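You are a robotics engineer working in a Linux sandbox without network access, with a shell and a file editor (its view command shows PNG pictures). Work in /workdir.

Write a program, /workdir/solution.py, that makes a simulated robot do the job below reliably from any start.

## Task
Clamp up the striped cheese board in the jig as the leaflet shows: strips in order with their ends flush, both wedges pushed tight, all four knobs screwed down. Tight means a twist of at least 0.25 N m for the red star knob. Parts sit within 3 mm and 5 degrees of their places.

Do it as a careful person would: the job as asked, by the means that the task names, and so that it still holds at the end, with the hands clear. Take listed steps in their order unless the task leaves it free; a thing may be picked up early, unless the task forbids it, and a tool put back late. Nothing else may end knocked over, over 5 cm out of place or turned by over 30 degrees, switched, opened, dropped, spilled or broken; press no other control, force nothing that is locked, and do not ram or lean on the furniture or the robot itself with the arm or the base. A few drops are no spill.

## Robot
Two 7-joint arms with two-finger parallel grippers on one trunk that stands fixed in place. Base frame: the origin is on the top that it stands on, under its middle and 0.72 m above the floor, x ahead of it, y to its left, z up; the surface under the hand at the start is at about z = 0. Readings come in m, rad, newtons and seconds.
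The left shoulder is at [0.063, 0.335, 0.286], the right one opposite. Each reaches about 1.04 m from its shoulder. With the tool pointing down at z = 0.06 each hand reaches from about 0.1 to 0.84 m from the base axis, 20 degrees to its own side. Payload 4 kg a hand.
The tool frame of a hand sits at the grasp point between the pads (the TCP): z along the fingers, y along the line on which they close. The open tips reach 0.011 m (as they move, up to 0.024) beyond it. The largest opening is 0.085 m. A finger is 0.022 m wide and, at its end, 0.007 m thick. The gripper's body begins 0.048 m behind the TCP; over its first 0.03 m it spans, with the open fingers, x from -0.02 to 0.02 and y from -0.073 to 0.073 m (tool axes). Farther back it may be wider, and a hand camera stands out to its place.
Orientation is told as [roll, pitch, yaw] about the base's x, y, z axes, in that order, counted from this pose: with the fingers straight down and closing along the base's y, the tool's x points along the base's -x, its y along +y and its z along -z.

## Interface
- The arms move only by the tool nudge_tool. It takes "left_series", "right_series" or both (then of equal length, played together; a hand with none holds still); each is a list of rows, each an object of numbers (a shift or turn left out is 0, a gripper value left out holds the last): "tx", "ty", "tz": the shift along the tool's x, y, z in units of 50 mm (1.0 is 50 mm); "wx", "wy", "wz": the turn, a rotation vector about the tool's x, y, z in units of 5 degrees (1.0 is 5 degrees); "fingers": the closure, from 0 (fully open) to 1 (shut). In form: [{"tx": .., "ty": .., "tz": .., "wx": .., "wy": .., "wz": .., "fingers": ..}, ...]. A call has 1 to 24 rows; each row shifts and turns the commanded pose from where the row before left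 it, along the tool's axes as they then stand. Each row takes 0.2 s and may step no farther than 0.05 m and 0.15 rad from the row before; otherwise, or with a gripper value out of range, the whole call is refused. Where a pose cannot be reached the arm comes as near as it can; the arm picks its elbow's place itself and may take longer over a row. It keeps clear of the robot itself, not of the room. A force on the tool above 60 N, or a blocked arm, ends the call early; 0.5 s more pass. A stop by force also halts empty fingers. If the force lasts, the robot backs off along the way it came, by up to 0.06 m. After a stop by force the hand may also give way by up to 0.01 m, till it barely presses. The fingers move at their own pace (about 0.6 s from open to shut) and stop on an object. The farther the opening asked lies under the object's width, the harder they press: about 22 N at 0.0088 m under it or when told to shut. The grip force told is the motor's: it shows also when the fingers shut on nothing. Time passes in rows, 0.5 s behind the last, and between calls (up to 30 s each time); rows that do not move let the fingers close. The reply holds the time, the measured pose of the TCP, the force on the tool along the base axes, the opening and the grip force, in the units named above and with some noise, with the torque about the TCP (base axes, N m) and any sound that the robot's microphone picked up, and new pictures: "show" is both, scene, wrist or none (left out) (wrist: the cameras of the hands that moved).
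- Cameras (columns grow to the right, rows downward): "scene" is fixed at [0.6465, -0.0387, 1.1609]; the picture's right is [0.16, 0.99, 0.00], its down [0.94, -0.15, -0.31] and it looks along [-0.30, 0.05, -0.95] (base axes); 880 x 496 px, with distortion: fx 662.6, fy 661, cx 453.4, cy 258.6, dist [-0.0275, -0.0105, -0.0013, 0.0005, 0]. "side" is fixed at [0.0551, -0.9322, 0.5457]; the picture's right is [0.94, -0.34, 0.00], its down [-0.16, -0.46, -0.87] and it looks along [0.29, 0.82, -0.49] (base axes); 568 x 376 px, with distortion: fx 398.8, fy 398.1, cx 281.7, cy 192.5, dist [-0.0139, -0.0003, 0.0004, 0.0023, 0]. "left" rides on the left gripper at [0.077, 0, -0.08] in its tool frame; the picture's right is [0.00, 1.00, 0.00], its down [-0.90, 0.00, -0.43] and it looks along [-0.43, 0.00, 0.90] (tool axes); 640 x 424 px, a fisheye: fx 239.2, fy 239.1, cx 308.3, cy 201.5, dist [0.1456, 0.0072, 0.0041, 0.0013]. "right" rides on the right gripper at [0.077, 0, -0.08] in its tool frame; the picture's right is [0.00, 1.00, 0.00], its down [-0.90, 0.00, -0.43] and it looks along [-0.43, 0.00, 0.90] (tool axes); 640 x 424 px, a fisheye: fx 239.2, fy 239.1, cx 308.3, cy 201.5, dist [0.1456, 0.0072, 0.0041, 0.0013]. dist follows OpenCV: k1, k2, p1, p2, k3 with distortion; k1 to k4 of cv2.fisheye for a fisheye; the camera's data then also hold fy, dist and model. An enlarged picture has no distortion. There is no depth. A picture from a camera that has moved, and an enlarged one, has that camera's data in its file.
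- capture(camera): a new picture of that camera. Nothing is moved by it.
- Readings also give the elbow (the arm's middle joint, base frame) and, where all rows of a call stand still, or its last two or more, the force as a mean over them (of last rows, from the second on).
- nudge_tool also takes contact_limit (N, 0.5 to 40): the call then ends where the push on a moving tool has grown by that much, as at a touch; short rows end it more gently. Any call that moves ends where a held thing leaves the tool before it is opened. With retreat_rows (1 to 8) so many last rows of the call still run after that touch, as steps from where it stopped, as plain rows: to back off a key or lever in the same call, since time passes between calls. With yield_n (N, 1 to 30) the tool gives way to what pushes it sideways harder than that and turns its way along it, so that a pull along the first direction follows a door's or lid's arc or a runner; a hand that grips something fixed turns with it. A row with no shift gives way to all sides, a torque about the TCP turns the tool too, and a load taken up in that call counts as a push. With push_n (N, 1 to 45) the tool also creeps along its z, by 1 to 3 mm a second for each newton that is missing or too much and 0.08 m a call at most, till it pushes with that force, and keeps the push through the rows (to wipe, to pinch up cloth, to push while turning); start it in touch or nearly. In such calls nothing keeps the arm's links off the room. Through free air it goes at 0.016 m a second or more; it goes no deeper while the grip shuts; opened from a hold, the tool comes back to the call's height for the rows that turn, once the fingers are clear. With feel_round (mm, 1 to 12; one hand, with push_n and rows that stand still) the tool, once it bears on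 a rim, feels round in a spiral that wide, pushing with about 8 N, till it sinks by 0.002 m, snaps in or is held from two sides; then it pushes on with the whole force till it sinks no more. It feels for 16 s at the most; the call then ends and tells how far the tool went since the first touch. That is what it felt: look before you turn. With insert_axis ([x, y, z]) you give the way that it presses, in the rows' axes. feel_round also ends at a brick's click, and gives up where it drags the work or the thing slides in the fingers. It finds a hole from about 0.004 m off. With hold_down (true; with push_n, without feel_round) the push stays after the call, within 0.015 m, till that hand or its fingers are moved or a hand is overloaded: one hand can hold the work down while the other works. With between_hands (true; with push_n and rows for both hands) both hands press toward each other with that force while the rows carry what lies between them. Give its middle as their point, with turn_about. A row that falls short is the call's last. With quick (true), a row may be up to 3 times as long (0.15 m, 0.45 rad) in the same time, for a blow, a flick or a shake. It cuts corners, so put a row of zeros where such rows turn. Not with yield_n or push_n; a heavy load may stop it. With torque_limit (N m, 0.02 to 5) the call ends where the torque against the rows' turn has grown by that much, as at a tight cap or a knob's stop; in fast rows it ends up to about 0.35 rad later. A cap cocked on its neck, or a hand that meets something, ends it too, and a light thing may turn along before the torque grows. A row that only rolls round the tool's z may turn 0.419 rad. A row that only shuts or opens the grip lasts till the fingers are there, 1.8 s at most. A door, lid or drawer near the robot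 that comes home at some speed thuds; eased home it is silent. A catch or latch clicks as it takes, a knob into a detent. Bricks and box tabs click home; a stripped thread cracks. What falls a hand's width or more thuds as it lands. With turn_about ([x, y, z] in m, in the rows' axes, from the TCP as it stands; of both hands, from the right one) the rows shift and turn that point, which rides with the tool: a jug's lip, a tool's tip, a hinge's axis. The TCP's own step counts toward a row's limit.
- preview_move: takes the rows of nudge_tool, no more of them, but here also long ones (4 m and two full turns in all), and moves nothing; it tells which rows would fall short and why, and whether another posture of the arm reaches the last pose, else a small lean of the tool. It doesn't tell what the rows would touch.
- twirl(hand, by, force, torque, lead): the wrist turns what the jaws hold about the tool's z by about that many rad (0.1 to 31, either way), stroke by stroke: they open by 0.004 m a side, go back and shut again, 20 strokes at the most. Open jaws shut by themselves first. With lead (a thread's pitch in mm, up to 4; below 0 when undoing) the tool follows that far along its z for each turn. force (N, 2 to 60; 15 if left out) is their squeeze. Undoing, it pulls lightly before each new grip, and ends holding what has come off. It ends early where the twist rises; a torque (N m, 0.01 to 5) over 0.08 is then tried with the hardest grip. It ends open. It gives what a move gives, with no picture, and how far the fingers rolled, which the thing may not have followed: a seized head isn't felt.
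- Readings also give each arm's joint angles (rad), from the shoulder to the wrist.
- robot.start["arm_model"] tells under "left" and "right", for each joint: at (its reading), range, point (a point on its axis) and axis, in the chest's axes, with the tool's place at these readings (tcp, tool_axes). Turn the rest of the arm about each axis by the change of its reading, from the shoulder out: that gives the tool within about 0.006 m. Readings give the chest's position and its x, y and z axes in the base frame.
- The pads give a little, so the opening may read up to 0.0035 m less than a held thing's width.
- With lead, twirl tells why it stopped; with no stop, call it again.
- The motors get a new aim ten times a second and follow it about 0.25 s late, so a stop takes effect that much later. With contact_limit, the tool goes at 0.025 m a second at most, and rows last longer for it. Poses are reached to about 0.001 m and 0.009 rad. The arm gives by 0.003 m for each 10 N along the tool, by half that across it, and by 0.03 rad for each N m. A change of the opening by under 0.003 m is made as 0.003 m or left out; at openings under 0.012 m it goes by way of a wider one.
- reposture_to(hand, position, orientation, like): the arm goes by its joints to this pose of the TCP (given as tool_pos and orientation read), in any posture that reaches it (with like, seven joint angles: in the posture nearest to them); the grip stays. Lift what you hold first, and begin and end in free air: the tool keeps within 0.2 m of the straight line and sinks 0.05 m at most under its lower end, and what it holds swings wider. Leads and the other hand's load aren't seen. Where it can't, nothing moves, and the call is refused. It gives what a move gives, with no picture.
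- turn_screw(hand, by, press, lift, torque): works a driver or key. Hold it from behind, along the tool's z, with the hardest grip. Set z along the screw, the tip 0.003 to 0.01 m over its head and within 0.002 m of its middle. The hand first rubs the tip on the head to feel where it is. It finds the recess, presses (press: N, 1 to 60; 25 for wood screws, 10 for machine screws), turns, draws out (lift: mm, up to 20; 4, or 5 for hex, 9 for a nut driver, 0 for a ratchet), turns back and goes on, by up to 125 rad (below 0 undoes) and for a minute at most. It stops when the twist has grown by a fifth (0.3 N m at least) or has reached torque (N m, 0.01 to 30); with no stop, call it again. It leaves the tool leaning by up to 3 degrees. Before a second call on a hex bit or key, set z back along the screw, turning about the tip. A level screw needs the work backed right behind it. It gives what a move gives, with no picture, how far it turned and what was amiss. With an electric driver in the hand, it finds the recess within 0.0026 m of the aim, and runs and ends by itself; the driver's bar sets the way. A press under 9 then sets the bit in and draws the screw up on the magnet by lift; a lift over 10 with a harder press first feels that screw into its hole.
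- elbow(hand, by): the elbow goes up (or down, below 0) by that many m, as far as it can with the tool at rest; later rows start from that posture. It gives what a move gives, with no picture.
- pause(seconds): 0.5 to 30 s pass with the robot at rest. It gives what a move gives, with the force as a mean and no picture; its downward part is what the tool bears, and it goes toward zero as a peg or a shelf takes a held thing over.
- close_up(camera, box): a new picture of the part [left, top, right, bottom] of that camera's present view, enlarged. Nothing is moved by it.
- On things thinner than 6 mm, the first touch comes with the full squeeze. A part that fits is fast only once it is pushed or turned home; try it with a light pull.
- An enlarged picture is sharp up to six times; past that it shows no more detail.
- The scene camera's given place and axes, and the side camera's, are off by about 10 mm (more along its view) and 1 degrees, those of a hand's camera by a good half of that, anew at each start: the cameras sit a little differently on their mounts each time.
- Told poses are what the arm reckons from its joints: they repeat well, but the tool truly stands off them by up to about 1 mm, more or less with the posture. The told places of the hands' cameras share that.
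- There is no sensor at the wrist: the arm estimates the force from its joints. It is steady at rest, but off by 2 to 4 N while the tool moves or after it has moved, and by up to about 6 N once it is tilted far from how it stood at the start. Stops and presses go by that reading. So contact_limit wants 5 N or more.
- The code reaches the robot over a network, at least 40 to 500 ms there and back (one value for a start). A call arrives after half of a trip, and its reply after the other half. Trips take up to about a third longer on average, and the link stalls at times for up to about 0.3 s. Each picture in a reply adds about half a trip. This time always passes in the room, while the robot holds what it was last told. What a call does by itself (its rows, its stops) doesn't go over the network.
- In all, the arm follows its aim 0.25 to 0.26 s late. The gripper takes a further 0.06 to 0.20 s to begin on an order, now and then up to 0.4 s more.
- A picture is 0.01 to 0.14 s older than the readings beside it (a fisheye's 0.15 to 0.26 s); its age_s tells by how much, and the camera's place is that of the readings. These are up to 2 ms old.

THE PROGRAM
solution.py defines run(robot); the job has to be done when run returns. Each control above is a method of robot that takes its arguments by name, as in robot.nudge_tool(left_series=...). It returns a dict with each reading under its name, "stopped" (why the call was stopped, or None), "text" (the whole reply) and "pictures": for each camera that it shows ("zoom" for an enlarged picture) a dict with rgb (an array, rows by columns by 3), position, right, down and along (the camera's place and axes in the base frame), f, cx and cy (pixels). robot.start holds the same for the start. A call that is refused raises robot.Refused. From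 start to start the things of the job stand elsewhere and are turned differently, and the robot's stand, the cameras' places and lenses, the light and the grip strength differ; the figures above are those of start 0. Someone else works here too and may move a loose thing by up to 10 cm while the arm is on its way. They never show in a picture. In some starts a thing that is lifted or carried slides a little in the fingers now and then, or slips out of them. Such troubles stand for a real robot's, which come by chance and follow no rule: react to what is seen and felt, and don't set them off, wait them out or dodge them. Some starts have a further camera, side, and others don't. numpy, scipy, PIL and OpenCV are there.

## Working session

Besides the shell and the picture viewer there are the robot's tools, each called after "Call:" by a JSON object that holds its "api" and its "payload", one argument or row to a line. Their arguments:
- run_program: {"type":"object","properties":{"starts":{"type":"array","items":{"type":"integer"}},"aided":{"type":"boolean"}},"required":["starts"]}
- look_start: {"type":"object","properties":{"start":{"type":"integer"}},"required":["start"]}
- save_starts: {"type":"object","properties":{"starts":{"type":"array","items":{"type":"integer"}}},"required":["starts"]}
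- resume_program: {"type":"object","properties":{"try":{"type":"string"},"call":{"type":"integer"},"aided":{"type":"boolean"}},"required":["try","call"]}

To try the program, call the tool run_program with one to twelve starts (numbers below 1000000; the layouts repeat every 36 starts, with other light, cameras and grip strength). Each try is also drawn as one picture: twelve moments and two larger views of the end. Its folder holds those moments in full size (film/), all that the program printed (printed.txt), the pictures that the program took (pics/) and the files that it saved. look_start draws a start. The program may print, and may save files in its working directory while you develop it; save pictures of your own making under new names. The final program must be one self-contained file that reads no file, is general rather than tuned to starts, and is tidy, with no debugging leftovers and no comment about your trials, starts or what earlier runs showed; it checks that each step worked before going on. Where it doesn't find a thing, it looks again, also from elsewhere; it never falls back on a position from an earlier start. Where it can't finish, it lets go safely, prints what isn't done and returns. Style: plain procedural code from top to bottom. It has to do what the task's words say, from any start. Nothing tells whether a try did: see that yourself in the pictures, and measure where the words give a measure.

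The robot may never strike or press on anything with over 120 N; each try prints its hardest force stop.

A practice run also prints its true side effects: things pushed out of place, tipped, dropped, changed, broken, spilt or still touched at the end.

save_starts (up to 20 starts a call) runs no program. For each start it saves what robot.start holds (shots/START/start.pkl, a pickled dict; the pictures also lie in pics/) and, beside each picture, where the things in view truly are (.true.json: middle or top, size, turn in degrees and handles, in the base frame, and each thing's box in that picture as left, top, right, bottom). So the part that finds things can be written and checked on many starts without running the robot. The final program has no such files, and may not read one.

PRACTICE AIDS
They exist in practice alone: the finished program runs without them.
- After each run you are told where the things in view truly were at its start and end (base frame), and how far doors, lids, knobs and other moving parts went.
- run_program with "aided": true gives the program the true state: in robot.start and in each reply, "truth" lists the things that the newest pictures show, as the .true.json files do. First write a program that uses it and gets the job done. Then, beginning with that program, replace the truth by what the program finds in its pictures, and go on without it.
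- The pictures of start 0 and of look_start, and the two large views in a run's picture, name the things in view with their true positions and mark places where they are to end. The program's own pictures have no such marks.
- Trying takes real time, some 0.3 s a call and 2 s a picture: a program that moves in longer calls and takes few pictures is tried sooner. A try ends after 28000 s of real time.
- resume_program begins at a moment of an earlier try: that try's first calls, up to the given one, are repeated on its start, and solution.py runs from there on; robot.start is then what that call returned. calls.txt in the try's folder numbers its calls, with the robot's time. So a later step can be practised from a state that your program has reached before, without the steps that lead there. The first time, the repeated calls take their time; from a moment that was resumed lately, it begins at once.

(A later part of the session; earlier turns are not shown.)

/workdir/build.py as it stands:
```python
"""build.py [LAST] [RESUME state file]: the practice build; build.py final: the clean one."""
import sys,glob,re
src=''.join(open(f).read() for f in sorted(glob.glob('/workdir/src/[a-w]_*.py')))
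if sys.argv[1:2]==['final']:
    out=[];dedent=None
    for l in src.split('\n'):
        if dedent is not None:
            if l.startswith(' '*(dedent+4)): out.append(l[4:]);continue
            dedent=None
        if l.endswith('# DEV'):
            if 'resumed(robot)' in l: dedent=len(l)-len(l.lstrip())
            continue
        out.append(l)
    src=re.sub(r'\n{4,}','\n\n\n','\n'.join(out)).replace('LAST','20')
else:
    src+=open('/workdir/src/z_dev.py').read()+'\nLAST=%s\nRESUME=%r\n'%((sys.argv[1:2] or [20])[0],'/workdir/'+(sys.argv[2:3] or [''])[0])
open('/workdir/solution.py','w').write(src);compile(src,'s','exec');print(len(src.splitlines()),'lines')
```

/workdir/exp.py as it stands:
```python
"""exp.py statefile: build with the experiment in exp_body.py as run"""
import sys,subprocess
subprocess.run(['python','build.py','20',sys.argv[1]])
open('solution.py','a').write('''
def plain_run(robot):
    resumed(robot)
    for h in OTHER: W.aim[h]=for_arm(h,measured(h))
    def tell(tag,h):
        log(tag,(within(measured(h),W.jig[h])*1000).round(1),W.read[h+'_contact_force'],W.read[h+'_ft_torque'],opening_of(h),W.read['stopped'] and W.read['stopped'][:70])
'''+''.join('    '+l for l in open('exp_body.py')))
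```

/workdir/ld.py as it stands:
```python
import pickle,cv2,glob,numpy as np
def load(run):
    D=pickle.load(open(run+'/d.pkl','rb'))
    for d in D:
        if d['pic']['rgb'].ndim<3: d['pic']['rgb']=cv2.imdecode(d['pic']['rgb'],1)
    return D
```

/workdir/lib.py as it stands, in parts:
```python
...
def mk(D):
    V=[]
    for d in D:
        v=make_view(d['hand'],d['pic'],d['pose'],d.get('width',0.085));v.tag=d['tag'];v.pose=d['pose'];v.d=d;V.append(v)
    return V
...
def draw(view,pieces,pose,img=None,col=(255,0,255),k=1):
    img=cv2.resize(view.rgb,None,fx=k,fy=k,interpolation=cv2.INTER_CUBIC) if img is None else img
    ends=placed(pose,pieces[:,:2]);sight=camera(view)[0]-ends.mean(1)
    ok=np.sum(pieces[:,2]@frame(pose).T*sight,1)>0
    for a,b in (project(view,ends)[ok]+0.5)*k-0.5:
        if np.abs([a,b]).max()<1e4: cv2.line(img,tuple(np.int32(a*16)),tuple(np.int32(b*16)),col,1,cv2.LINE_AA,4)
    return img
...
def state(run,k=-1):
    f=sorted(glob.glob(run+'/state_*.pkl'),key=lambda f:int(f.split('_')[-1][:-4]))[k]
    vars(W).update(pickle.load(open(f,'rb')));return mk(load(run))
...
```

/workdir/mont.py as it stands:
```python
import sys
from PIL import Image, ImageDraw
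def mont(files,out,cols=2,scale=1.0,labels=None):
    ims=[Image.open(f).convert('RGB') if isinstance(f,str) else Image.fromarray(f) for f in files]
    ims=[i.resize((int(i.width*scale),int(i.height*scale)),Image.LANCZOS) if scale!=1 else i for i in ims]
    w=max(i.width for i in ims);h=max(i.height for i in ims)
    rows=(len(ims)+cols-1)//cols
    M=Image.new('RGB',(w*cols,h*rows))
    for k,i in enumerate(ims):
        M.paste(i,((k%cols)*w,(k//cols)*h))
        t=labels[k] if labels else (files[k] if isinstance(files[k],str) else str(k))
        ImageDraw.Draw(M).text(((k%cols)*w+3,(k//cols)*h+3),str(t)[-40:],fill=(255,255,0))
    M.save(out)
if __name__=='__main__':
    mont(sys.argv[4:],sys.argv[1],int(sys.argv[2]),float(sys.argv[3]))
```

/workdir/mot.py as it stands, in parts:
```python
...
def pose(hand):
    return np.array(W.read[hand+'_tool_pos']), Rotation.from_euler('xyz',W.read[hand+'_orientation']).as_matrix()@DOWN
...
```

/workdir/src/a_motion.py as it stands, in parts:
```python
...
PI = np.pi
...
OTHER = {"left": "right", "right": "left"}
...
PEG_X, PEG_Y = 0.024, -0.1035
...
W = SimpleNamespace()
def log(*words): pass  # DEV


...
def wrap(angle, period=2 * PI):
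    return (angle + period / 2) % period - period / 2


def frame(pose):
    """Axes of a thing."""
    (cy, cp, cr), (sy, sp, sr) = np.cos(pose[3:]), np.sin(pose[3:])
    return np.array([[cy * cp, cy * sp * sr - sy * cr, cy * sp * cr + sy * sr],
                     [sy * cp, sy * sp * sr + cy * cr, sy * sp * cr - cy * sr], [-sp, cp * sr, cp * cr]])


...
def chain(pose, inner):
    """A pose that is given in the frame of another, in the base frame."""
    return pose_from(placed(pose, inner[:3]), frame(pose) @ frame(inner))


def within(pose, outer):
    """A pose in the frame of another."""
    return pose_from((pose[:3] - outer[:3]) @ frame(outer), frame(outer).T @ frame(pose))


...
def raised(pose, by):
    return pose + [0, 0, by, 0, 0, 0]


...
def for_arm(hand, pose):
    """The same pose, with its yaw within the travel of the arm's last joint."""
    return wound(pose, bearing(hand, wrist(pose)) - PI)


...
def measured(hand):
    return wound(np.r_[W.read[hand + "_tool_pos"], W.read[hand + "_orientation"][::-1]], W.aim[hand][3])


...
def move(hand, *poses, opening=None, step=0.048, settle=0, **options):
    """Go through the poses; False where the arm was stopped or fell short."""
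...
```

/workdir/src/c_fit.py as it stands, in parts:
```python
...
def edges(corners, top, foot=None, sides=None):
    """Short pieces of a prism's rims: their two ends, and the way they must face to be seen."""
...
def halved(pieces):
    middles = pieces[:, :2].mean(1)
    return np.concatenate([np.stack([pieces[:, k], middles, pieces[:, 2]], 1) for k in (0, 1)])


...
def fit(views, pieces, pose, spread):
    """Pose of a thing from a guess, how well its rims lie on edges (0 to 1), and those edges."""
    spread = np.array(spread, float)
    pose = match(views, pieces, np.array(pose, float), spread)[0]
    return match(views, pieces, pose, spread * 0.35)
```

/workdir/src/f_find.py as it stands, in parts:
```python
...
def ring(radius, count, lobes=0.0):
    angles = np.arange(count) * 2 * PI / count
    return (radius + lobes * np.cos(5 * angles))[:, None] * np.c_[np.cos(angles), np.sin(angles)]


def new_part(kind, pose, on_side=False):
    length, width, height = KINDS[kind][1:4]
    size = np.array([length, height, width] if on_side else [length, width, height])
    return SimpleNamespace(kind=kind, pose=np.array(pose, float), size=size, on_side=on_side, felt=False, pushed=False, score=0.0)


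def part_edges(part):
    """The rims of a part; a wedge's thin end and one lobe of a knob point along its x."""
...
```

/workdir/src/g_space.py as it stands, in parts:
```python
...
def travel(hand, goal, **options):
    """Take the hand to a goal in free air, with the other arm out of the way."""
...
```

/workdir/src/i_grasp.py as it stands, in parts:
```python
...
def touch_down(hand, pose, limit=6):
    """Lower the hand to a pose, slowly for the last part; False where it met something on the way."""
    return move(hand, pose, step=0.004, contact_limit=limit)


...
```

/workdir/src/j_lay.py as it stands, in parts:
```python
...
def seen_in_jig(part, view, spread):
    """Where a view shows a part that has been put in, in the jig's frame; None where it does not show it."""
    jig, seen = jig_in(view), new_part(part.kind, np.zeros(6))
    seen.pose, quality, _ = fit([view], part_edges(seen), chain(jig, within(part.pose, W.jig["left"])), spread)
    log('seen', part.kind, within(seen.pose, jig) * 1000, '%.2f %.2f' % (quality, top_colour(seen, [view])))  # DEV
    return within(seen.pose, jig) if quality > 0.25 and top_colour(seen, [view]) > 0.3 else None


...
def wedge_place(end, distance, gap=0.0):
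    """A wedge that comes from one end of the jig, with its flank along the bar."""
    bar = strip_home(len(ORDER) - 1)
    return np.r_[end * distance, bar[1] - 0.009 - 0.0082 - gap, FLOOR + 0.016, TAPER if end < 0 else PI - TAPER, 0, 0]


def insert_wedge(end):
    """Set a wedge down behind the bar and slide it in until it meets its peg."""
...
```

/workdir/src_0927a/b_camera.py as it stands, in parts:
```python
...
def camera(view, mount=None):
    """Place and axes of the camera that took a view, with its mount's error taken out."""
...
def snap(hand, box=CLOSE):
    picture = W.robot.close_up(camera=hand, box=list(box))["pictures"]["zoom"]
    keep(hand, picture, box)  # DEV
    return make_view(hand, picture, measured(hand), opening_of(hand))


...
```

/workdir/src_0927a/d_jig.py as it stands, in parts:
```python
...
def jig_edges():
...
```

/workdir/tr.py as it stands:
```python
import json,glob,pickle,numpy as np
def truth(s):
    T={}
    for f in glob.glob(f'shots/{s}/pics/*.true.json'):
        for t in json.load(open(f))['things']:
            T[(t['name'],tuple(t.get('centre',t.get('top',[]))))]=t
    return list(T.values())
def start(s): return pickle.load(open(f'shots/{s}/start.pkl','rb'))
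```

```bash
cd /workdir && python - <<'EOF'
from mont import mont
import cv2
ims=[cv2.imread('runs/004_start0/pics/%03d_zoom.png'%i)[...,::-1] for i in (2,3,4,5,6,7)]
print([i.shape for i in ims])
ims=[cv2.resize(i,(640,int(640*i.shape[0]/i.shape[1]))) for i in ims]
h=max(i.shape[0] for i in ims)
ims=[cv2.copyMakeBorder(i,0,h-i.shape[0],0,0,0) for i in ims]
mont(ims,'v/a.png',3,0.8)
EOF
```

```text
[(640, 640, 3), (640, 640, 3), (640, 640, 3), (640, 640, 3), (640, 640, 3), (640, 640, 3)]
```

View /workdir/v/a.png

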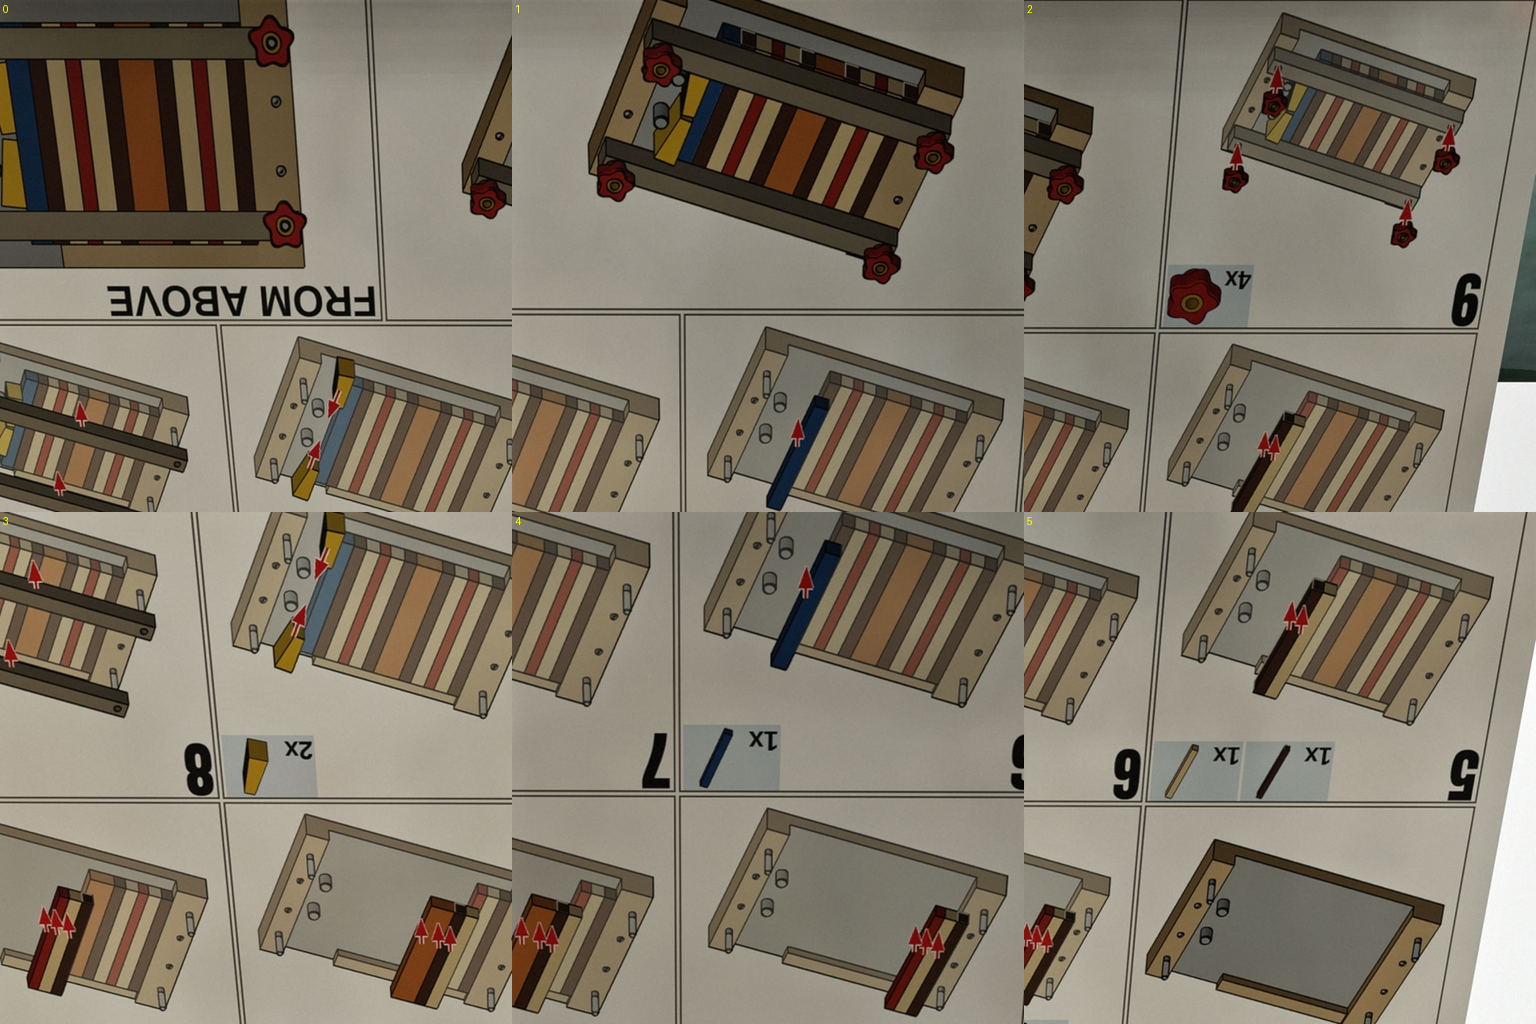

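```bash
cd /workdir && cat > exp_body.py <<'EOF'
h='left';J=W.jig[h]
# leaflet
p=for_arm(h,chain(J,np.r_[0.09,-0.1,0.26,PI,0.0,0]));p[4]=0.75
log(travel(h,p*[1,1,1,1,0,0]),move(h,p,settle=1))
snap(h,(108,0,508,400));snap(h,(228,20,388,180))
move(h,p*[1,1,1,1,0,0])
insert_wedge(1)
h='right';J=W.jig[h]
for end,goal in ((-1,0.027),(1,0.027),(-1,0.0245),(1,0.02)):
    part=[q for q in W.laid if q.kind=='wedge'][end>0]
    b=within(part.pose,W.jig['left'])
    first=for_arm(h,chain(J,np.r_[b[0]+end*0.040,b[1]-0.003,0.053,PI if end<0 else 0,0,0]))
    d=np.r_[frame(J)[:,0]*-end,0,0,0]
    travel(h,raised(first,0.06),opening=0.0);move(h,raised(first,0.028));touch_down(h,first)
    for k in range(1,14):
        move(h,first+0.0015*k*d,settle=3)
        x=abs(within(measured(h),J)[0])*1000-36
        log('end',end,'cmd %.1f meas %.1f'%(abs(b[0])*1000+4-1.5*k,x),W.read[h+'_contact_force'])
        if x<goal*1000+0.4:break
    move(h,first,settle=1);move(h,for_arm(h,chain(J,np.r_[0.0,-0.088,0.10,PI/2,0,0]))*[0,0,1,0,0,0]+W.aim[h]*[1,1,0,1,1,1]);travel(h,for_arm(h,chain(J,np.r_[0.0,-0.03,0.10,PI/2,0,0])))
    v=snap(h,(208,0,408,200))
    for q in W.laid[-4:]:
        s=seen_in_jig(q,v,[0.004,0.0015,0.0005,0.02,0.005,0.005])
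        if s is not None: q.pose=chain(W.jig['left'],s)
EOF
python exp.py runs/017_start1/state_506.pkl
```

```text
1588 lines
```

Call:
{"api": "resume_program", "payload": {
  "try": "017_start1",
  "call": 506
}}

```text
start 1: the program ran to its end; ended at 944 s after 99 calls; force stops 0; side effects: none; picture: runs/018_start1/film.png
truly, at the start (base frame, m): walnut strip middle [0.344, 0.348, 0.016], turned -86.0 degrees; maple strip middle [0.171, -0.431, 0.01], turned 105.0 degrees; padauk strip middle [0.25, 0.3, 0.014], turned 86.0 degrees; maple strip middle [0.469, -0.424, 0.01], turned 174.0 degrees; walnut strip middle [0.335, 0.47, 0.016], turned -87.0 degrees; cherry strip middle [0.267, -0.253, 0.015], turned 117.0 degrees; walnut strip middle [0.223, 0.203, 0.013], turned 90.0 degrees; maple strip middle [0.328, 0.401, 0.016], turned -86.0 degrees; padauk strip middle [0.622, -0.339, 0.01], turned -149.0 degrees; maple strip middle [0.321, 0.258, 0.016], turned -91.0 degrees; walnut strip middle [0.25, -0.144, 0.007], turned 94.0 degrees; pressure bar middle [0.396, -0.407, 0.014], turned -168.0 degrees; yellow wedge middle [0.316, -0.364, 0.016], turned 87.0 degrees; clamping caul middle [0.485, -0.004, 0.012], turned -89.0 degrees; yellow wedge middle [0.441, -0.203, 0.016], turned -83.0 degrees; clamping caul middle [0.536, -0.345, 0.012], turned -93.0 degrees
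truly, at the end (base frame, m): walnut strip middle [0.348, 0.125, 0.028], turned -90.0 degrees; maple strip middle [0.347, -0.02, 0.028], turned 90.0 degrees; padauk strip middle [0.348, -0.006, 0.028], turned 90.0 degrees; maple strip middle [0.348, 0.11, 0.028], turned -90.0 degrees; walnut strip middle [0.348, 0.067, 0.028], turned -90.0 degrees; cherry strip middle [0.347, 0.045, 0.028], turned -90.0 degrees; walnut strip middle [0.348, 0.023, 0.028], turned -90.0 degrees; maple strip middle [0.348, 0.082, 0.028], turned -90.0 degrees; padauk strip middle [0.348, 0.096, 0.028], turned -90.0 degrees; maple strip middle [0.348, 0.008, 0.028], turned -90.0 degrees; walnut strip middle [0.347, -0.034, 0.028], turned -90.0 degrees; pressure bar middle [0.346, -0.05, 0.027], turned -90.0 degrees; yellow wedge middle [0.369, -0.068, 0.034], turned 85.0 degrees; clamping caul middle [0.485, -0.004, 0.012], turned -89.0 degrees; yellow wedge middle [0.318, -0.068, 0.034], turned -85.0 degrees; clamping caul middle [0.536, -0.345, 0.012], turned -93.0 degrees
time 944 real 268
```

```bash
cd /workdir && cat runs/018_start1/log.txt | grep -v "jig in view\|settled" | cut -c1-150; python - <<'EOF'
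from mont import mont
from ld import load
D=load('runs/018_start1');print([d['tag'] for d in D])
mont([D[i]['pic']['rgb'] for i in (0,1,-4,-3,-2,-1)],'v/a.png',3,0.8)
EOF
```

```text
511 800s True True
514 802s plan right wedge [ 0.318 -0.364  0.016  3.088  0.    -0.006] hold [ 0.     0.     0.029  0.    -0.     0.   ] 0.0345 cost 2.10 True
519 811s look wedge [ 0.8 -0.2  1.7  6.  -8.7  6.3] False 0.79
522 815s grip wedge 18.9 for 18.5 38.3 [ 0.087  0.205 -0.721 -0.066  0.     2.   ]
526 821s in hand wedge [ 0.225 -0.    -0.273 -0.849 -1.183 -0.079] 0.71 [ 0.3  0.  -0.1 -0.7 20.6 -0. ] 0.74
528 824s down [ 0.201  0.346 -0.594  2.642  0.818 -3.08 ] [0.1, 0.8, -1.1]
530 828s slid 23.6 [-0.1, 0.1, -3.0] False
534 831s seen wedge [  33.   -89.2   34.5 3052.3   -8.    -0.6] 0.73 1.00
539 838s end -1 cmd 34.5 meas 34.5 [0.7, 0.2, -1.6]
540 839s end -1 cmd 33.0 meas 32.8 [0.7, -0.1, -2.0]
541 840s end -1 cmd 31.5 meas 32.1 [0.9, 0.3, -1.6]
542 842s end -1 cmd 30.0 meas 29.9 [-0.3, 1.0, -1.9]
543 843s end -1 cmd 28.5 meas 29.1 [-0.3, 1.4, -1.7]
544 844s end -1 cmd 27.0 meas 27.5 [0.1, 1.0, -1.6]
545 846s end -1 cmd 25.5 meas 26.1 [0.5, 0.8, -1.8]
550 852s seen walnut [ -0.  -54.6  27.4  -1.    0.6  -1.6] 0.55 0.84
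550 852s seen bar [ -0.  -70.8  26.9   9.   -0.6  -1.8] 0.27 1.00
550 852s seen wedge [-32.  -88.   34.   89.8  -0.    0. ] 0.00 0.84
550 852s seen wedge [  32.9  -89.1   33.8 3050.8    0.1    0.1] 0.80 1.00
556 865s end 1 cmd 35.4 meas 35.5 [1.0, 0.0, -0.4]
557 867s end 1 cmd 33.9 meas 34.5 [0.7, 1.1, -0.4]
558 868s end 1 cmd 32.4 meas 32.6 [1.1, 2.0, -0.3]
559 870s end 1 cmd 30.9 meas 30.8 [0.7, 0.5, -0.4]
560 871s end 1 cmd 29.4 meas 29.9 [0.3, 0.6, 0.0]
561 872s end 1 cmd 27.9 meas 28.0 [1.1, 0.6, 0.3]
562 874s end 1 cmd 26.4 meas 26.4 [0.6, 0.8, -0.6]
568 884s seen walnut [ -0.  -54.6  27.2  -0.7   0.8  -2.4] 0.55 0.80
568 884s seen bar [  0.  -71.2  26.7  -1.4   0.5  -0.4] 0.33 1.00
568 884s seen wedge [-32.  -88.   34.   89.8  -0.    0. ] 0.00 0.88
568 884s seen wedge [  27.6  -88.6   33.8 3069.4    0.7    0.3] 0.79 1.00
573 893s end -1 cmd 34.5 meas 34.5 [1.9, -0.6, -2.3]
574 894s end -1 cmd 33.0 meas 33.2 [0.7, -1.3, -2.4]
575 896s end -1 cmd 31.5 meas 31.4 [-0.2, -1.0, -2.6]
576 897s end -1 cmd 30.0 meas 30.1 [-0.3, -0.2, -3.0]
577 898s end -1 cmd 28.5 meas 28.5 [-0.3, -0.5, -2.9]
578 900s end -1 cmd 27.0 meas 27.5 [-0.6, 0.0, -2.0]
579 901s end -1 cmd 25.5 meas 25.3 [-0.1, 0.0, -2.3]
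580 902s end -1 cmd 24.0 meas 24.5 [-1.5, -0.2, -2.5]
585 908s seen walnut [ -0.  -54.5  27.1  -0.4   1.3  -4.1] 0.56 0.82
585 908s seen bar [  0.  -71.   26.6  -1.1   1.2   0.4] 0.32 1.00
585 908s seen wedge [-32.  -88.   34.   89.8  -0.    0. ] 0.00 0.88
585 908s seen wedge [  28.6  -88.5   33.6 3070.9    0.2    0.2] 0.75 1.00
591 922s end 1 cmd 31.1 meas 31.4 [0.6, 1.1, -0.7]
592 923s end 1 cmd 29.6 meas 29.5 [1.1, 1.9, -1.6]
593 924s end 1 cmd 28.1 meas 27.9 [0.7, 1.3, -1.3]
594 926s end 1 cmd 26.6 meas 26.7 [1.2, 0.8, -0.9]
595 927s end 1 cmd 25.1 meas 25.5 [1.8, 0.4, -1.7]
596 929s end 1 cmd 23.6 meas 23.8 [2.4, 0.5, -2.3]
597 930s end 1 cmd 22.1 meas 22.7 [2.3, 0.9, -1.6]
598 931s end 1 cmd 20.6 meas 21.3 [4.1, 0.6, -1.6]
599 933s end 1 cmd 19.1 meas 19.6 [4.0, -0.1, -0.8]
605 944s seen walnut [ -0.  -54.2  27.1  -0.8   0.6  -4.9] 0.50 0.79
605 944s seen bar [  0.  -70.6  26.4   3.2   2.5   1.3] 0.34 1.00
605 944s seen wedge [-32.  -88.   34.   89.8  -0.    0. ] 0.00 1.00
605 944s seen wedge [  20.   -87.5   33.8 3053.5    0.3    0. ] 0.79 1.00
['512 plain_run', '513 plain_run', '519 pick', '526 look_in_hand', '534 check_wedge', '550 plain_run', '568 plain_run', '585 plain_run', '605 plain_run']
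```

View /workdir/v/a.png

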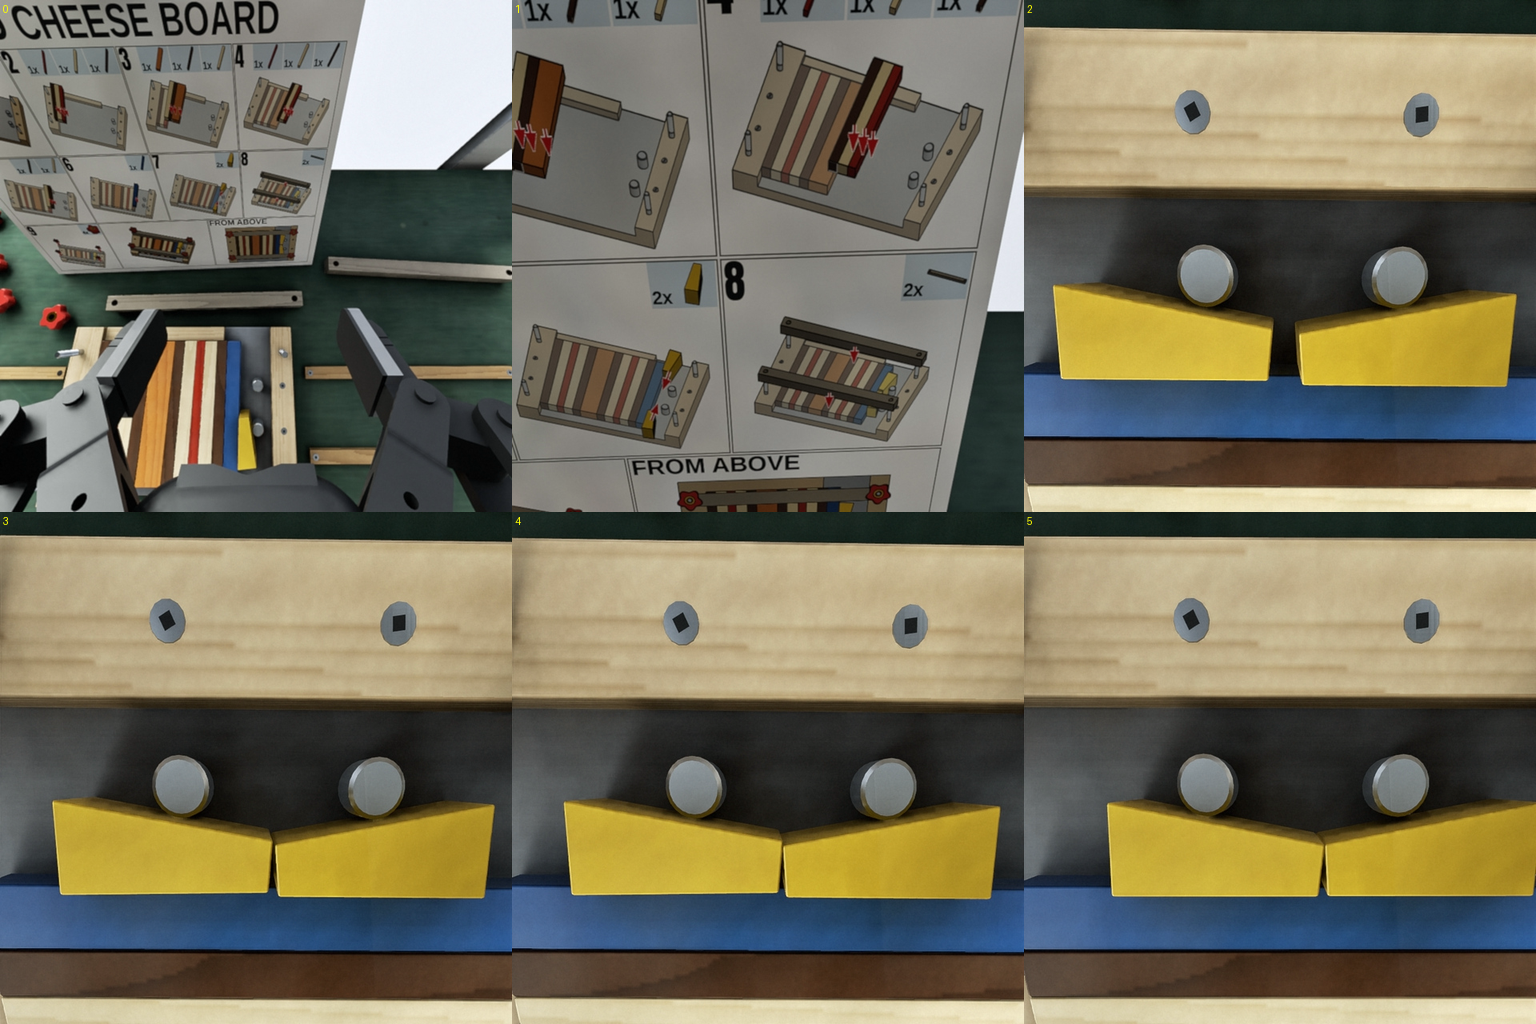

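```bash
cd /workdir && python - <<'EOF'
import cv2,numpy as np
a=cv2.imread('runs/004_start0/pics/002_zoom.png')[0:340,0:110]
a=cv2.resize(np.clip(a*1.6,0,255).astype('uint8'),None,fx=3,fy=3,interpolation=cv2.INTER_CUBIC)
o=[a]
for n in ('008_right','009_right','011_zoom','001_right'):
    b=cv2.imread('runs/004_start0/pics/%s.png'%n);o.append(cv2.resize(b,(380,255)))
r=np.concatenate(o[1:],0)
cv2.imwrite('v/a.png',np.concatenate([a,r],1))
EOF
```

```text
(no output)
```

View /workdir/v/a.png

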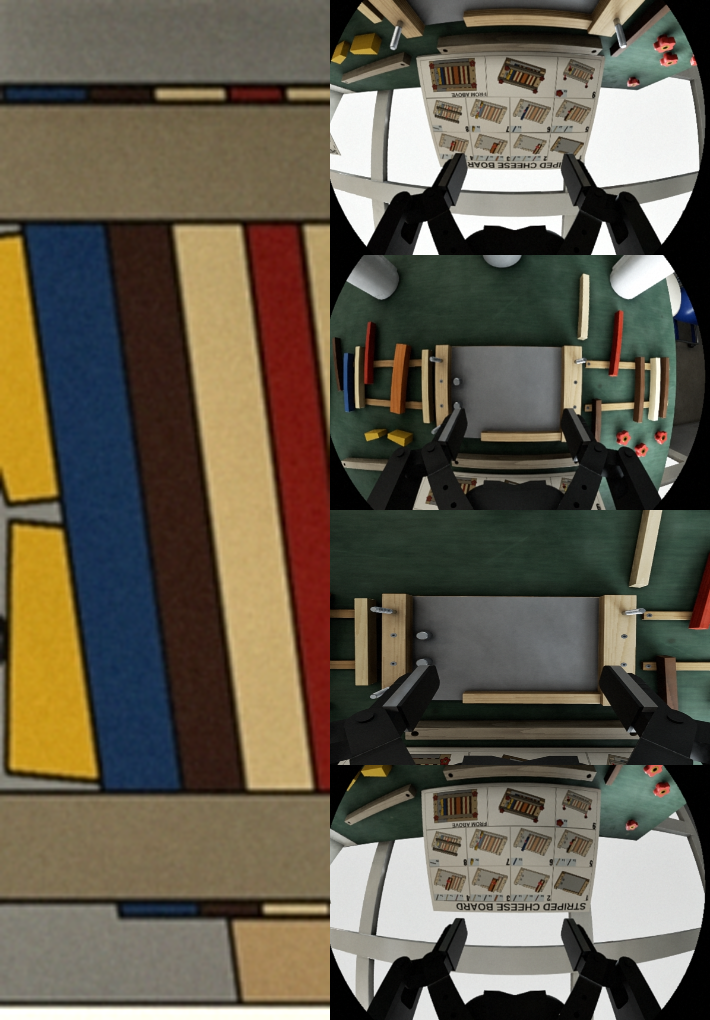

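```bash
cd /workdir && cat lib.py ld.py; sed -n 1,200p t5.py | head -40
```

```text
import glob,re,pickle,os,time,sys
import numpy as np
np.set_printoptions(precision=3,suppress=True,linewidth=200)
for f in sorted(glob.glob('/workdir/src/[a-w]_*.py')): exec(compile(open(f).read(),f,'exec'))
from ld import load
from mont import mont
from tr import truth
def log(*a): print(*a)
def mk(D):
    V=[]
    for d in D:
        v=make_view(d['hand'],d['pic'],d['pose'],d.get('width',0.085));v.tag=d['tag'];v.pose=d['pose'];v.d=d;V.append(v)
    return V
def views_of(run,cal=True):
    D=load(run);W.mount={h:np.zeros(6) for h in OTHER}
    if cal and os.path.exists(run+'/mount.pkl'): W.mount=pickle.load(open(run+'/mount.pkl','rb'))
    return mk(D)
def layout(run): return int(run.split('start')[-1])%36
RUNS=sorted(glob.glob('runs/011_start*'),key=layout)
def draw(view,pieces,pose,img=None,col=(255,0,255),k=1):
    img=cv2.resize(view.rgb,None,fx=k,fy=k,interpolation=cv2.INTER_CUBIC) if img is None else img
    ends=placed(pose,pieces[:,:2]);sight=camera(view)[0]-ends.mean(1)
    ok=np.sum(pieces[:,2]@frame(pose).T*sight,1)>0
    for a,b in (project(view,ends)[ok]+0.5)*k-0.5:
        if np.abs([a,b]).max()<1e4: cv2.line(img,tuple(np.int32(a*16)),tuple(np.int32(b*16)),col,1,cv2.LINE_AA,4)
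    return img
def tparts(s):
    out=[]
    for t in truth(s):
        k=t['name'].split()[0] if 'strip' in t['name'] else t['name'].split()[1]
        a=np.radians(t['yaw'])+(PI/2 if t['size'][1]>t['size'][0] else 0);L,w=sorted(t['size'][:2])[::-1];h=t['size'][2]
        if t['tilt']>60: w,h=h,w
        out.append(SimpleNamespace(kind=k,pose=np.r_[t['centre'],a,0,0],size=np.array([L,w,h]),tilt=t['tilt'],on_side=t['tilt']>60,score=1))
    return out
PAL=np.array([(0,90,50),(110,110,140),(255,255,200),(200,160,200),(130,75,40),(255,0,0),(255,150,40),(255,255,0),(60,110,255)])
def setup(run):
    V=views_of(run);W.white=pickle.load(open(run+'/white.pkl','rb'));W.jig=pickle.load(open(run+'/jig.pkl','rb'))
    for h in OTHER: W.white.setdefault(h,W.white['left']);W.jig.setdefault(h,W.jig['left'])
    W.laid=[];W.failed=[];W.surveys=0;W.held={h:None for h in OTHER}
    W.leaflet=fit([v for v in V if v.tag=='sv' and v.place[0]>0.4],edges(rectangle(0,0.297,-0.21,0.21),0,None,[0,2,3]),chain(W.jig["left"],np.r_[0.196,0,0,0,-np.radians(70),0]),[0.008,0.008,1e-4,0.03,0.02,1e-4])[0]
    W.furniture=furniture_points()
    return V
def compare(P,T):
    out=[];T=list(T)
    for p in P:
        if p.kind=='knob': out.append('k%.2f'%p.score);continue
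        c=[q for q in T if q.kind==p.kind and np.linalg.norm(q.pose[:2]-p.pose[:2])<0.015]
        if not c: out.append('FALSE %s %s %.2f'%(p.kind,p.pose[:4],p.score));continue
        q=c[0];T=[x for x in T if x is not q];e=p.pose-q.pose;e[3]=wrap(e[3],PI)
        if np.abs(e[:3]).max()>0.003 or abs(e[3])>0.04 or p.on_side!=(q.tilt>60): out.append('%s %s side%d/%d %.2f'%(p.kind,(e*1000).round().astype(int).tolist(),p.on_side,q.tilt,p.score))
    return out,'MISS',[(q.kind,q.pose[:2]) for q in T]
def state(run,k=-1):
    f=sorted(glob.glob(run+'/state_*.pkl'),key=lambda f:int(f.split('_')[-1][:-4]))[k]
    vars(W).update(pickle.load(open(f,'rb')));return mk(load(run))
def own_view(view):
    own=SimpleNamespace(**vars(view));pose=view.pose
    own.place,own.axes,own.known=(view.place-pose[:3])@frame(pose),frame(pose).T@view.axes,(None,None);return own
import pickle,cv2,glob,numpy as np
def load(run):
    D=pickle.load(open(run+'/d.pkl','rb'))
    for d in D:
        if d['pic']['rgb'].ndim<3: d['pic']['rgb']=cv2.imdecode(d['pic']['rgb'],1)
    return D
from lib import *
rail=edges(rectangle(-0.007,0.007,-0.14,0.14),0.006,None,[1,3])
for run in RUNS[:11]:
    V=[v for v in setup(run) if v.tag=='sv'];out=[]
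    for x,y in((-0.066,0.315),(0.031,0.315),(-0.066,-0.325),(0.031,-0.325)):
        g=chain(W.jig['left'],np.r_[x,y,0,0,0,0]);vs=best_views(V,g,3);r=[]
        for s in(1,3):
            e=edges(rectangle(-0.007,0.007,-0.14,0.14),0.006,None,[s]);p,q,_=fit(vs,e,g,[0.002,1e-5,1e-5,0.01,1e-5,1e-5]);r.append(within(p,W.jig['left'])[0]*1000+(7 if s==1 else -7))
        out.append('%.0f..%.0f'%(r[1],r[0]))
    print(layout(run),out)
ims=[]
for run in RUNS[1:9:2]:
    V=[v for v in setup(run) if v.tag=='sv'];j=W.jig['left']
    P=placed(j,grid([-0.1,-0.52],[0.07,0.52],0.0006,0.006))[::-1,::-1];best=np.zeros(P.shape[:2]);im=np.zeros(P.shape,np.uint8)
    for v in V:
        px=project(v,P);s=camera(v)[0]-P;w=s[...,2]/np.linalg.norm(s,axis=-1)*(sample(v.clear,px)>.99);im[w>best]=sample(v.rgb,px)[w>best];best=np.maximum(best,w)
    for y in(0.176,0.45,-0.176,-0.477): im[:,int((0.52-y)/0.0006)]=(255,0,255)
    ims.append(im)
mont(ims,'v/a.png',1,1)
```

```bash
cd /workdir && cat > t6.py <<'EOF'
from lib import *
for run in sys.argv[1:]:
    V=state('runs/'+run,0);print(run,{h:W.jig[h][[0,1,3]]*1000 for h in OTHER})
    for h in OTHER:
        rows=[]
        for v in V:
            if v.hand==h and np.linalg.norm(v.pose[:2]-W.jig[h][:2])<0.16 and v.pose[2]<0.2:
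                p,q,_=fit([v],jig_edges(),W.jig[h],[0.003,0.003,0.002,0.004,0.0005,0.0005])
                rows.append('%s %-22s yaw %5.2f z %3.0f q3 %5.2f  d %s q %.2f'%(h[0],v.tag,wrap(v.pose[3]),v.pose[2]*1000,v.d['q'][2],((p-W.jig[h])[:4]*1000).round(1),q))
        print('\n'.join(sorted(rows,key=lambda r:r[28:35])))
EOF
python t6.py 016_start1
```

```text
016_start1 {'left': array([347.744,  21.067,   1.477]), 'right': array([349.51 ,  20.119,  -1.141])}
l 32 view_from_above     yaw  1.57 z 114 q3 -0.81  d [ 0.6  0.1  0.1 -2.3] q 0.77
l 88 lay_strip           yaw  1.57 z 132 q3 -0.81  d [ 0.   0.2 -0.1 -0.3] q 0.67
l 192 lay_strip          yaw  1.57 z 132 q3 -1.14  d [-0.1  0.5  0.1 -2.8] q 0.66
l 217 lay_strip          yaw  1.57 z 132 q3 -0.96  d [ 0.1 -0.1  0.   0.3] q 0.61
l 273 lay_strip          yaw  1.57 z 132 q3 -0.78  d [ 0.  -0.1  0.   0.1] q 0.66
l 177 look_in_hand       yaw  3.14 z  95 q3 -0.70  d [-0.1  0.1  0.4  0.9] q 0.63
l 202 look_in_hand       yaw  3.14 z  95 q3 -0.58  d [-0.2  0.2  0.4  1.2] q 0.59
l 258 look_in_hand       yaw  3.14 z  95 q3 -0.35  d [ 0.   0.3  0.4 -1.1] q 0.66
l 34 view_from_above     yaw -0.00 z 115 q3 -1.21  d [0.1 0.  0.1 1. ] q 0.74
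l 28 view_from_above     yaw -1.57 z 115 q3  0.04  d [ 0.  -0.5 -0.3 -1.5] q 0.77
l 167 lay_strip          yaw -1.57 z 132 q3  0.16  d [ 0.1 -0.3  0.   0.6] q 0.68
l 30 view_from_above     yaw -3.14 z 114 q3 -0.36  d [0.1 0.2 0.2 0.1] q 0.73
l 73 look_in_hand        yaw -3.14 z  95 q3 -0.33  d [ 0.1  0.4 -0.3  1.5] q 0.74
l 152 look_in_hand       yaw -3.14 z  96 q3 -0.34  d [-0.1  0.1  0.4  0.9] q 0.57
r 55 view_from_above     yaw  0.00 z 114 q3 -2.38  d [0.  0.  0.6 0.1] q 0.76
r 61 view_from_above     yaw  1.57 z 115 q3 -1.54  d [-0.2  0.1  0.6 -1.3] q 0.73
r 341 lay_strip          yaw  1.57 z 133 q3 -0.08  d [-0.1 -0.2 -0.1  0.2] q 0.68
r 394 lay_strip          yaw  1.57 z 132 q3  0.59  d [-0.  -0.2 -0.5  0.5] q 0.55
r 458 lay_strip          yaw  1.57 z 132 q3  0.40  d [ 0.8 -0.4  0.9 -0. ] q 0.58
r 100 look_in_hand       yaw  3.14 z  95 q3 -0.18  d [ 0.3  0.1 -1.   0.8] q 0.65
r 125 look_in_hand       yaw  3.14 z  95 q3 -0.14  d [ 0.1  0.5 -1.1  0.7] q 0.64
r 231 look_in_hand       yaw  3.14 z  95 q3 -0.12  d [-0.1  0.1  0.4  0.8] q 0.69
r 285 look_in_hand       yaw  3.14 z  95 q3 -0.74  d [-0.2  0.   0.2  1.3] q 0.61
r 443 look_in_hand       yaw  3.14 z  95 q3 -0.10  d [ 0.   0.  -0.2 -1.6] q 0.60
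r 466 make_flush         yaw  3.14 z 156 q3 -0.11  d [0.3 0.2 0.5 0.6] q 0.76
r 435 pick               yaw -0.05 z 130 q3 -0.99  d [-1.   1.1  1.9  2.7] q 0.61
r 57 view_from_above     yaw -1.57 z 114 q3 -1.99  d [ 0.1 -0.5 -0.5  1.8] q 0.77
r 115 lay_strip          yaw -1.57 z 132 q3 -0.58  d [ 0.1 -0.1 -0.5  1.1] q 0.72
r 140 lay_strip          yaw -1.57 z 132 q3 -0.56  d [ 0.1 -0.3 -0.2  1.5] q 0.66
r 246 lay_strip          yaw -1.57 z 133 q3 -0.57  d [-0.3 -0.9 -0.9  1.1] q 0.61
r 300 lay_strip          yaw -1.57 z 132 q3 -1.12  d [ 0.1 -0.7 -0.8  2. ] q 0.61
r 372 pick               yaw -1.57 z 112 q3 -0.34  d [0. 0. 0. 0.] q 0.00
r 59 view_from_above     yaw -3.14 z 115 q3 -1.70  d [-0.3  0.   0.2  1.7] q 0.72
r 310 look_in_hand       yaw -3.14 z  97 q3 -0.73  d [-0.  -0.  -0.  -1.4] q 0.60
r 326 look_in_hand       yaw -3.14 z  95 q3 -0.58  d [-0.1 -0.1  0.3  1.3] q 0.66
r 379 look_in_hand       yaw -3.14 z  95 q3  0.09  d [-0.2  0.   0.3  1.1] q 0.65
```

```bash
cd /workdir && grep -h " cal " runs/01[236]*/log.txt | awk 'NR%2==0' | cut -c1-100; for s in 0 1 7 29; do echo "## $s"; awk '/ plan /{h=$4} /jig in view/{j=$0} / slid .*(True|False)/{printf "%s %s %s; ", substr(h,1,1),$4,$NF} END{print ""}' runs/016_start$s/log.txt; awk '/ push /{h=$4; y=$0} / pushed /{printf "%s %s; ", substr(h,1,1),$4} END{print ""}' runs/016_start$s/log.txt; done
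```

```text
44 72s cal right [347.3  20.3  -7. ] [-0.041 -2.745 -5.254  3.649 -4.035  3.95 ] [0.77 0.78 0.77 0.7
34 56s cal left [348.7  19.    0.8] [  0.4  -1.9  -7.1   0.6  11.3 -11.8] [0.77 0.78 0.72 0.73 0.77 
61 98s cal right [347.   20.6   0.7] [-1.11  -4.884 -6.326 -3.125 -0.39  -0.547] [0.71 0.74 0.73 0.7
34 55s cal left [347.7  21.1   2. ] [ 2.028 -0.874  4.888  5.324  1.364  4.264] [0.71 0.69 0.66 0.72
61 98s cal right [349.7  20.4  -1.3] [-5.2 -0.9  5.  -3.5  9.4  0.1] [0.75 0.76 0.78 0.79 0.74 0.69 
42 68s cal left [349.2 520.5  -0. ] [ 2.   2.9 -2.6  5.7 -2.1  8.2] [0.75 0.77 0.77 0.78 0.73 0.74 0
52 93s cal right [347.4 519.4  -1.5] [-2.355  0.739  1.865  2.651 -4.871 -1.127] [0.67 0.74 0.68 0.7
34 59s cal left [347.9  19.    1. ] [ 3.  -5.7 10.8 -3.6  7.6 -0.5] [0.76 0.78 0.72 0.74 0.76 0.69 0
61 103s cal right [347.5  20.1   0.4] [ 2.7  4.9  0.8  6.4 -5.1 -8.7] [0.62 0.59 0.61 0.65 0.62 0.57
34 56s cal left [348.7  19.1   0.9] [  0.1  -1.6  -7.1   1.4  11.9 -10.4] [0.77 0.78 0.71 0.73 0.76 
61 97s cal right [347.2  20.6   2. ] [-1.557 -5.394 -6.705 -4.566  0.741 -1.489] [0.7  0.75 0.73 0.7
34 56s cal left [347.7  21.1   1.5] [ 1.798 -0.664  4.899  6.014  2.118  4.966] [0.71 0.7  0.65 0.71
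61 99s cal right [349.5  20.1  -1.1] [-5.2 -0.7  5.3 -3.3  9.7 -0.5] [0.75 0.75 0.78 0.79 0.74 0.69 
42 72s cal left [349.1 520.4  -0.1] [ 1.7  3.1 -2.6  5.8 -1.3  8.5] [0.75 0.76 0.77 0.77 0.73 0.74 0
52 97s cal right [347.3 519.5  -3.4] [-1.3  1.1  1.9  3.7 -9.1 -0. ] [0.68 0.75 0.68 0.71] 0.2407636
34 60s cal left [347.9  18.8   0.4] [ 3.4 -5.8 10.5 -3.9  6.5 -0.8] [0.76 0.77 0.71 0.75 0.78 0.69 0
61 104s cal right [347.4  20.    0.6] [ 3.   5.5  0.9  7.7 -6.4 -9.2] [0.62 0.59 0.6  0.64 0.62 0.57
## 0
l 5.8 True; r 6.2 True; r 6.2 True; r 9.0 False; l 9.7 False; r 6.1 True; r 6.2 True; r 6.3 True; l 5.4 True; l 5.9 True; l 11.0 False; r 11.1 False; r 10.6 False; 
l 22.7; r 21.3; r 21.5; r 21.6; l 22.5; r 21.4; r 21.7; r 21.8; l 23.1; l 22.9; l 16.2; r 57.8; r 15.6; r 39.6; r 15.6; r 58.3; 
## 1
l 7.0 True; r 5.4 True; r 5.6 True; l 5.5 True; l 6.3 True; l 5.2 True; r 5.5 True; l 9.6 False; r 5.8 True; r 5.5 True; r 11.1 False; r 11.4 False; 
l 21.1; r 21.7; r 21.8; l 20.9; l 21.2; l 21.2; r 22.1; l 21.2; r 22.1; r 22.2; r 15.8; r 59.2; r 22.0; r 6.3; 
## 7
l 5.3 True; l 5.3 True; l 5.2 True; l 5.5 True; r 5.6 True; r 5.1 True; l 9.7 False; l 10.5 False; r 5.3 True; r 4.9 True; r 11.1 False; r 11.3 False; 
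l 22.6; l 22.8; l 22.9; l 22.8; r 21.8; r 21.8; l 23.1; l 23.1; r 21.9; r 22.3; r 39.2; r 16.0; r 58.1; r 15.9; 
## 29
l 5.5 True; l 5.0 True; l 5.0 True; l 9.4 True; l 5.2 True; l 5.4 True; l 7.3 True; l 10.1 False; l 5.2 True; l 5.4 True; l 11.1 False; 
l 21.7; l 21.6; l 21.6; l 21.7; l 21.7; l 21.9; l 21.8; l 21.8; l 21.9; l 22.1; l 15.6; l 59.5; 
```

```bash
cd /workdir && cat > t7.py <<'EOF'
from lib import *
state('runs/017_start1');V=mk(load('runs/018_start1'));ims=[]
pegs=np.concatenate([edges(ring(0.007,12)+[e*PEG_X,PEG_Y],0.034) for e in(-1,1)])
for v,ds in((V[-4],(-24,33)),(V[-1],(-29,21))):
    J=W.jig['right'];im=draw(v,np.r_[jig_edges(),pegs],J);print(v.focal,camera(v))
    p,q,_=fit([v],pegs,J,[0.002,0.002,1e-4,1e-3,1e-4,1e-4]);print('pegs',(p-J)*1000,q)
    for d in ds:
        w=new_part('wedge',chain(J,wedge_place(np.sign(d),abs(d)/1000)))
        p,q,_=fit([v],halved(part_edges(w)),w.pose,[0.003,0.0015,0.0005,0.02,0.005,0.005]);print(within(p,J)*1000,q)
        im=draw(v,part_edges(w),p,im,(255,0,0))
    ims.append(im)
mont(ims,'v/a.png',2,1.1)
EOF
python t7.py
```

```text
634.5 (array([ 0.356, -0.085,  0.175]), array([[-1.   , -0.004, -0.011],
       [-0.008,  0.901,  0.434],
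       [ 0.008,  0.434, -0.901]]))
pegs [-0.358 -0.846  0.017  0.245  0.    -0.002] 0.47237089257330256
[-24.392 -88.506  33.873  90.577   0.158   0.031] 0.7642907877080136
[  32.46   -89.471   33.78  3051.519    0.647    0.149] 0.7943893936357368
634.5 (array([ 0.355, -0.085,  0.175]), array([[-1.   ,  0.   , -0.006],
       [-0.002,  0.9  ,  0.436],
       [ 0.005,  0.436, -0.9  ]]))
pegs [-0.471 -0.815  0.018 -0.007  0.    -0.002] 0.46575274254185867
[-30.482 -88.159  33.697  93.091  -0.645  -0.354] 0.8019405681563161
[  20.396  -87.937   33.857 3053.956   -0.048   -0.182] 0.786094357003288
```

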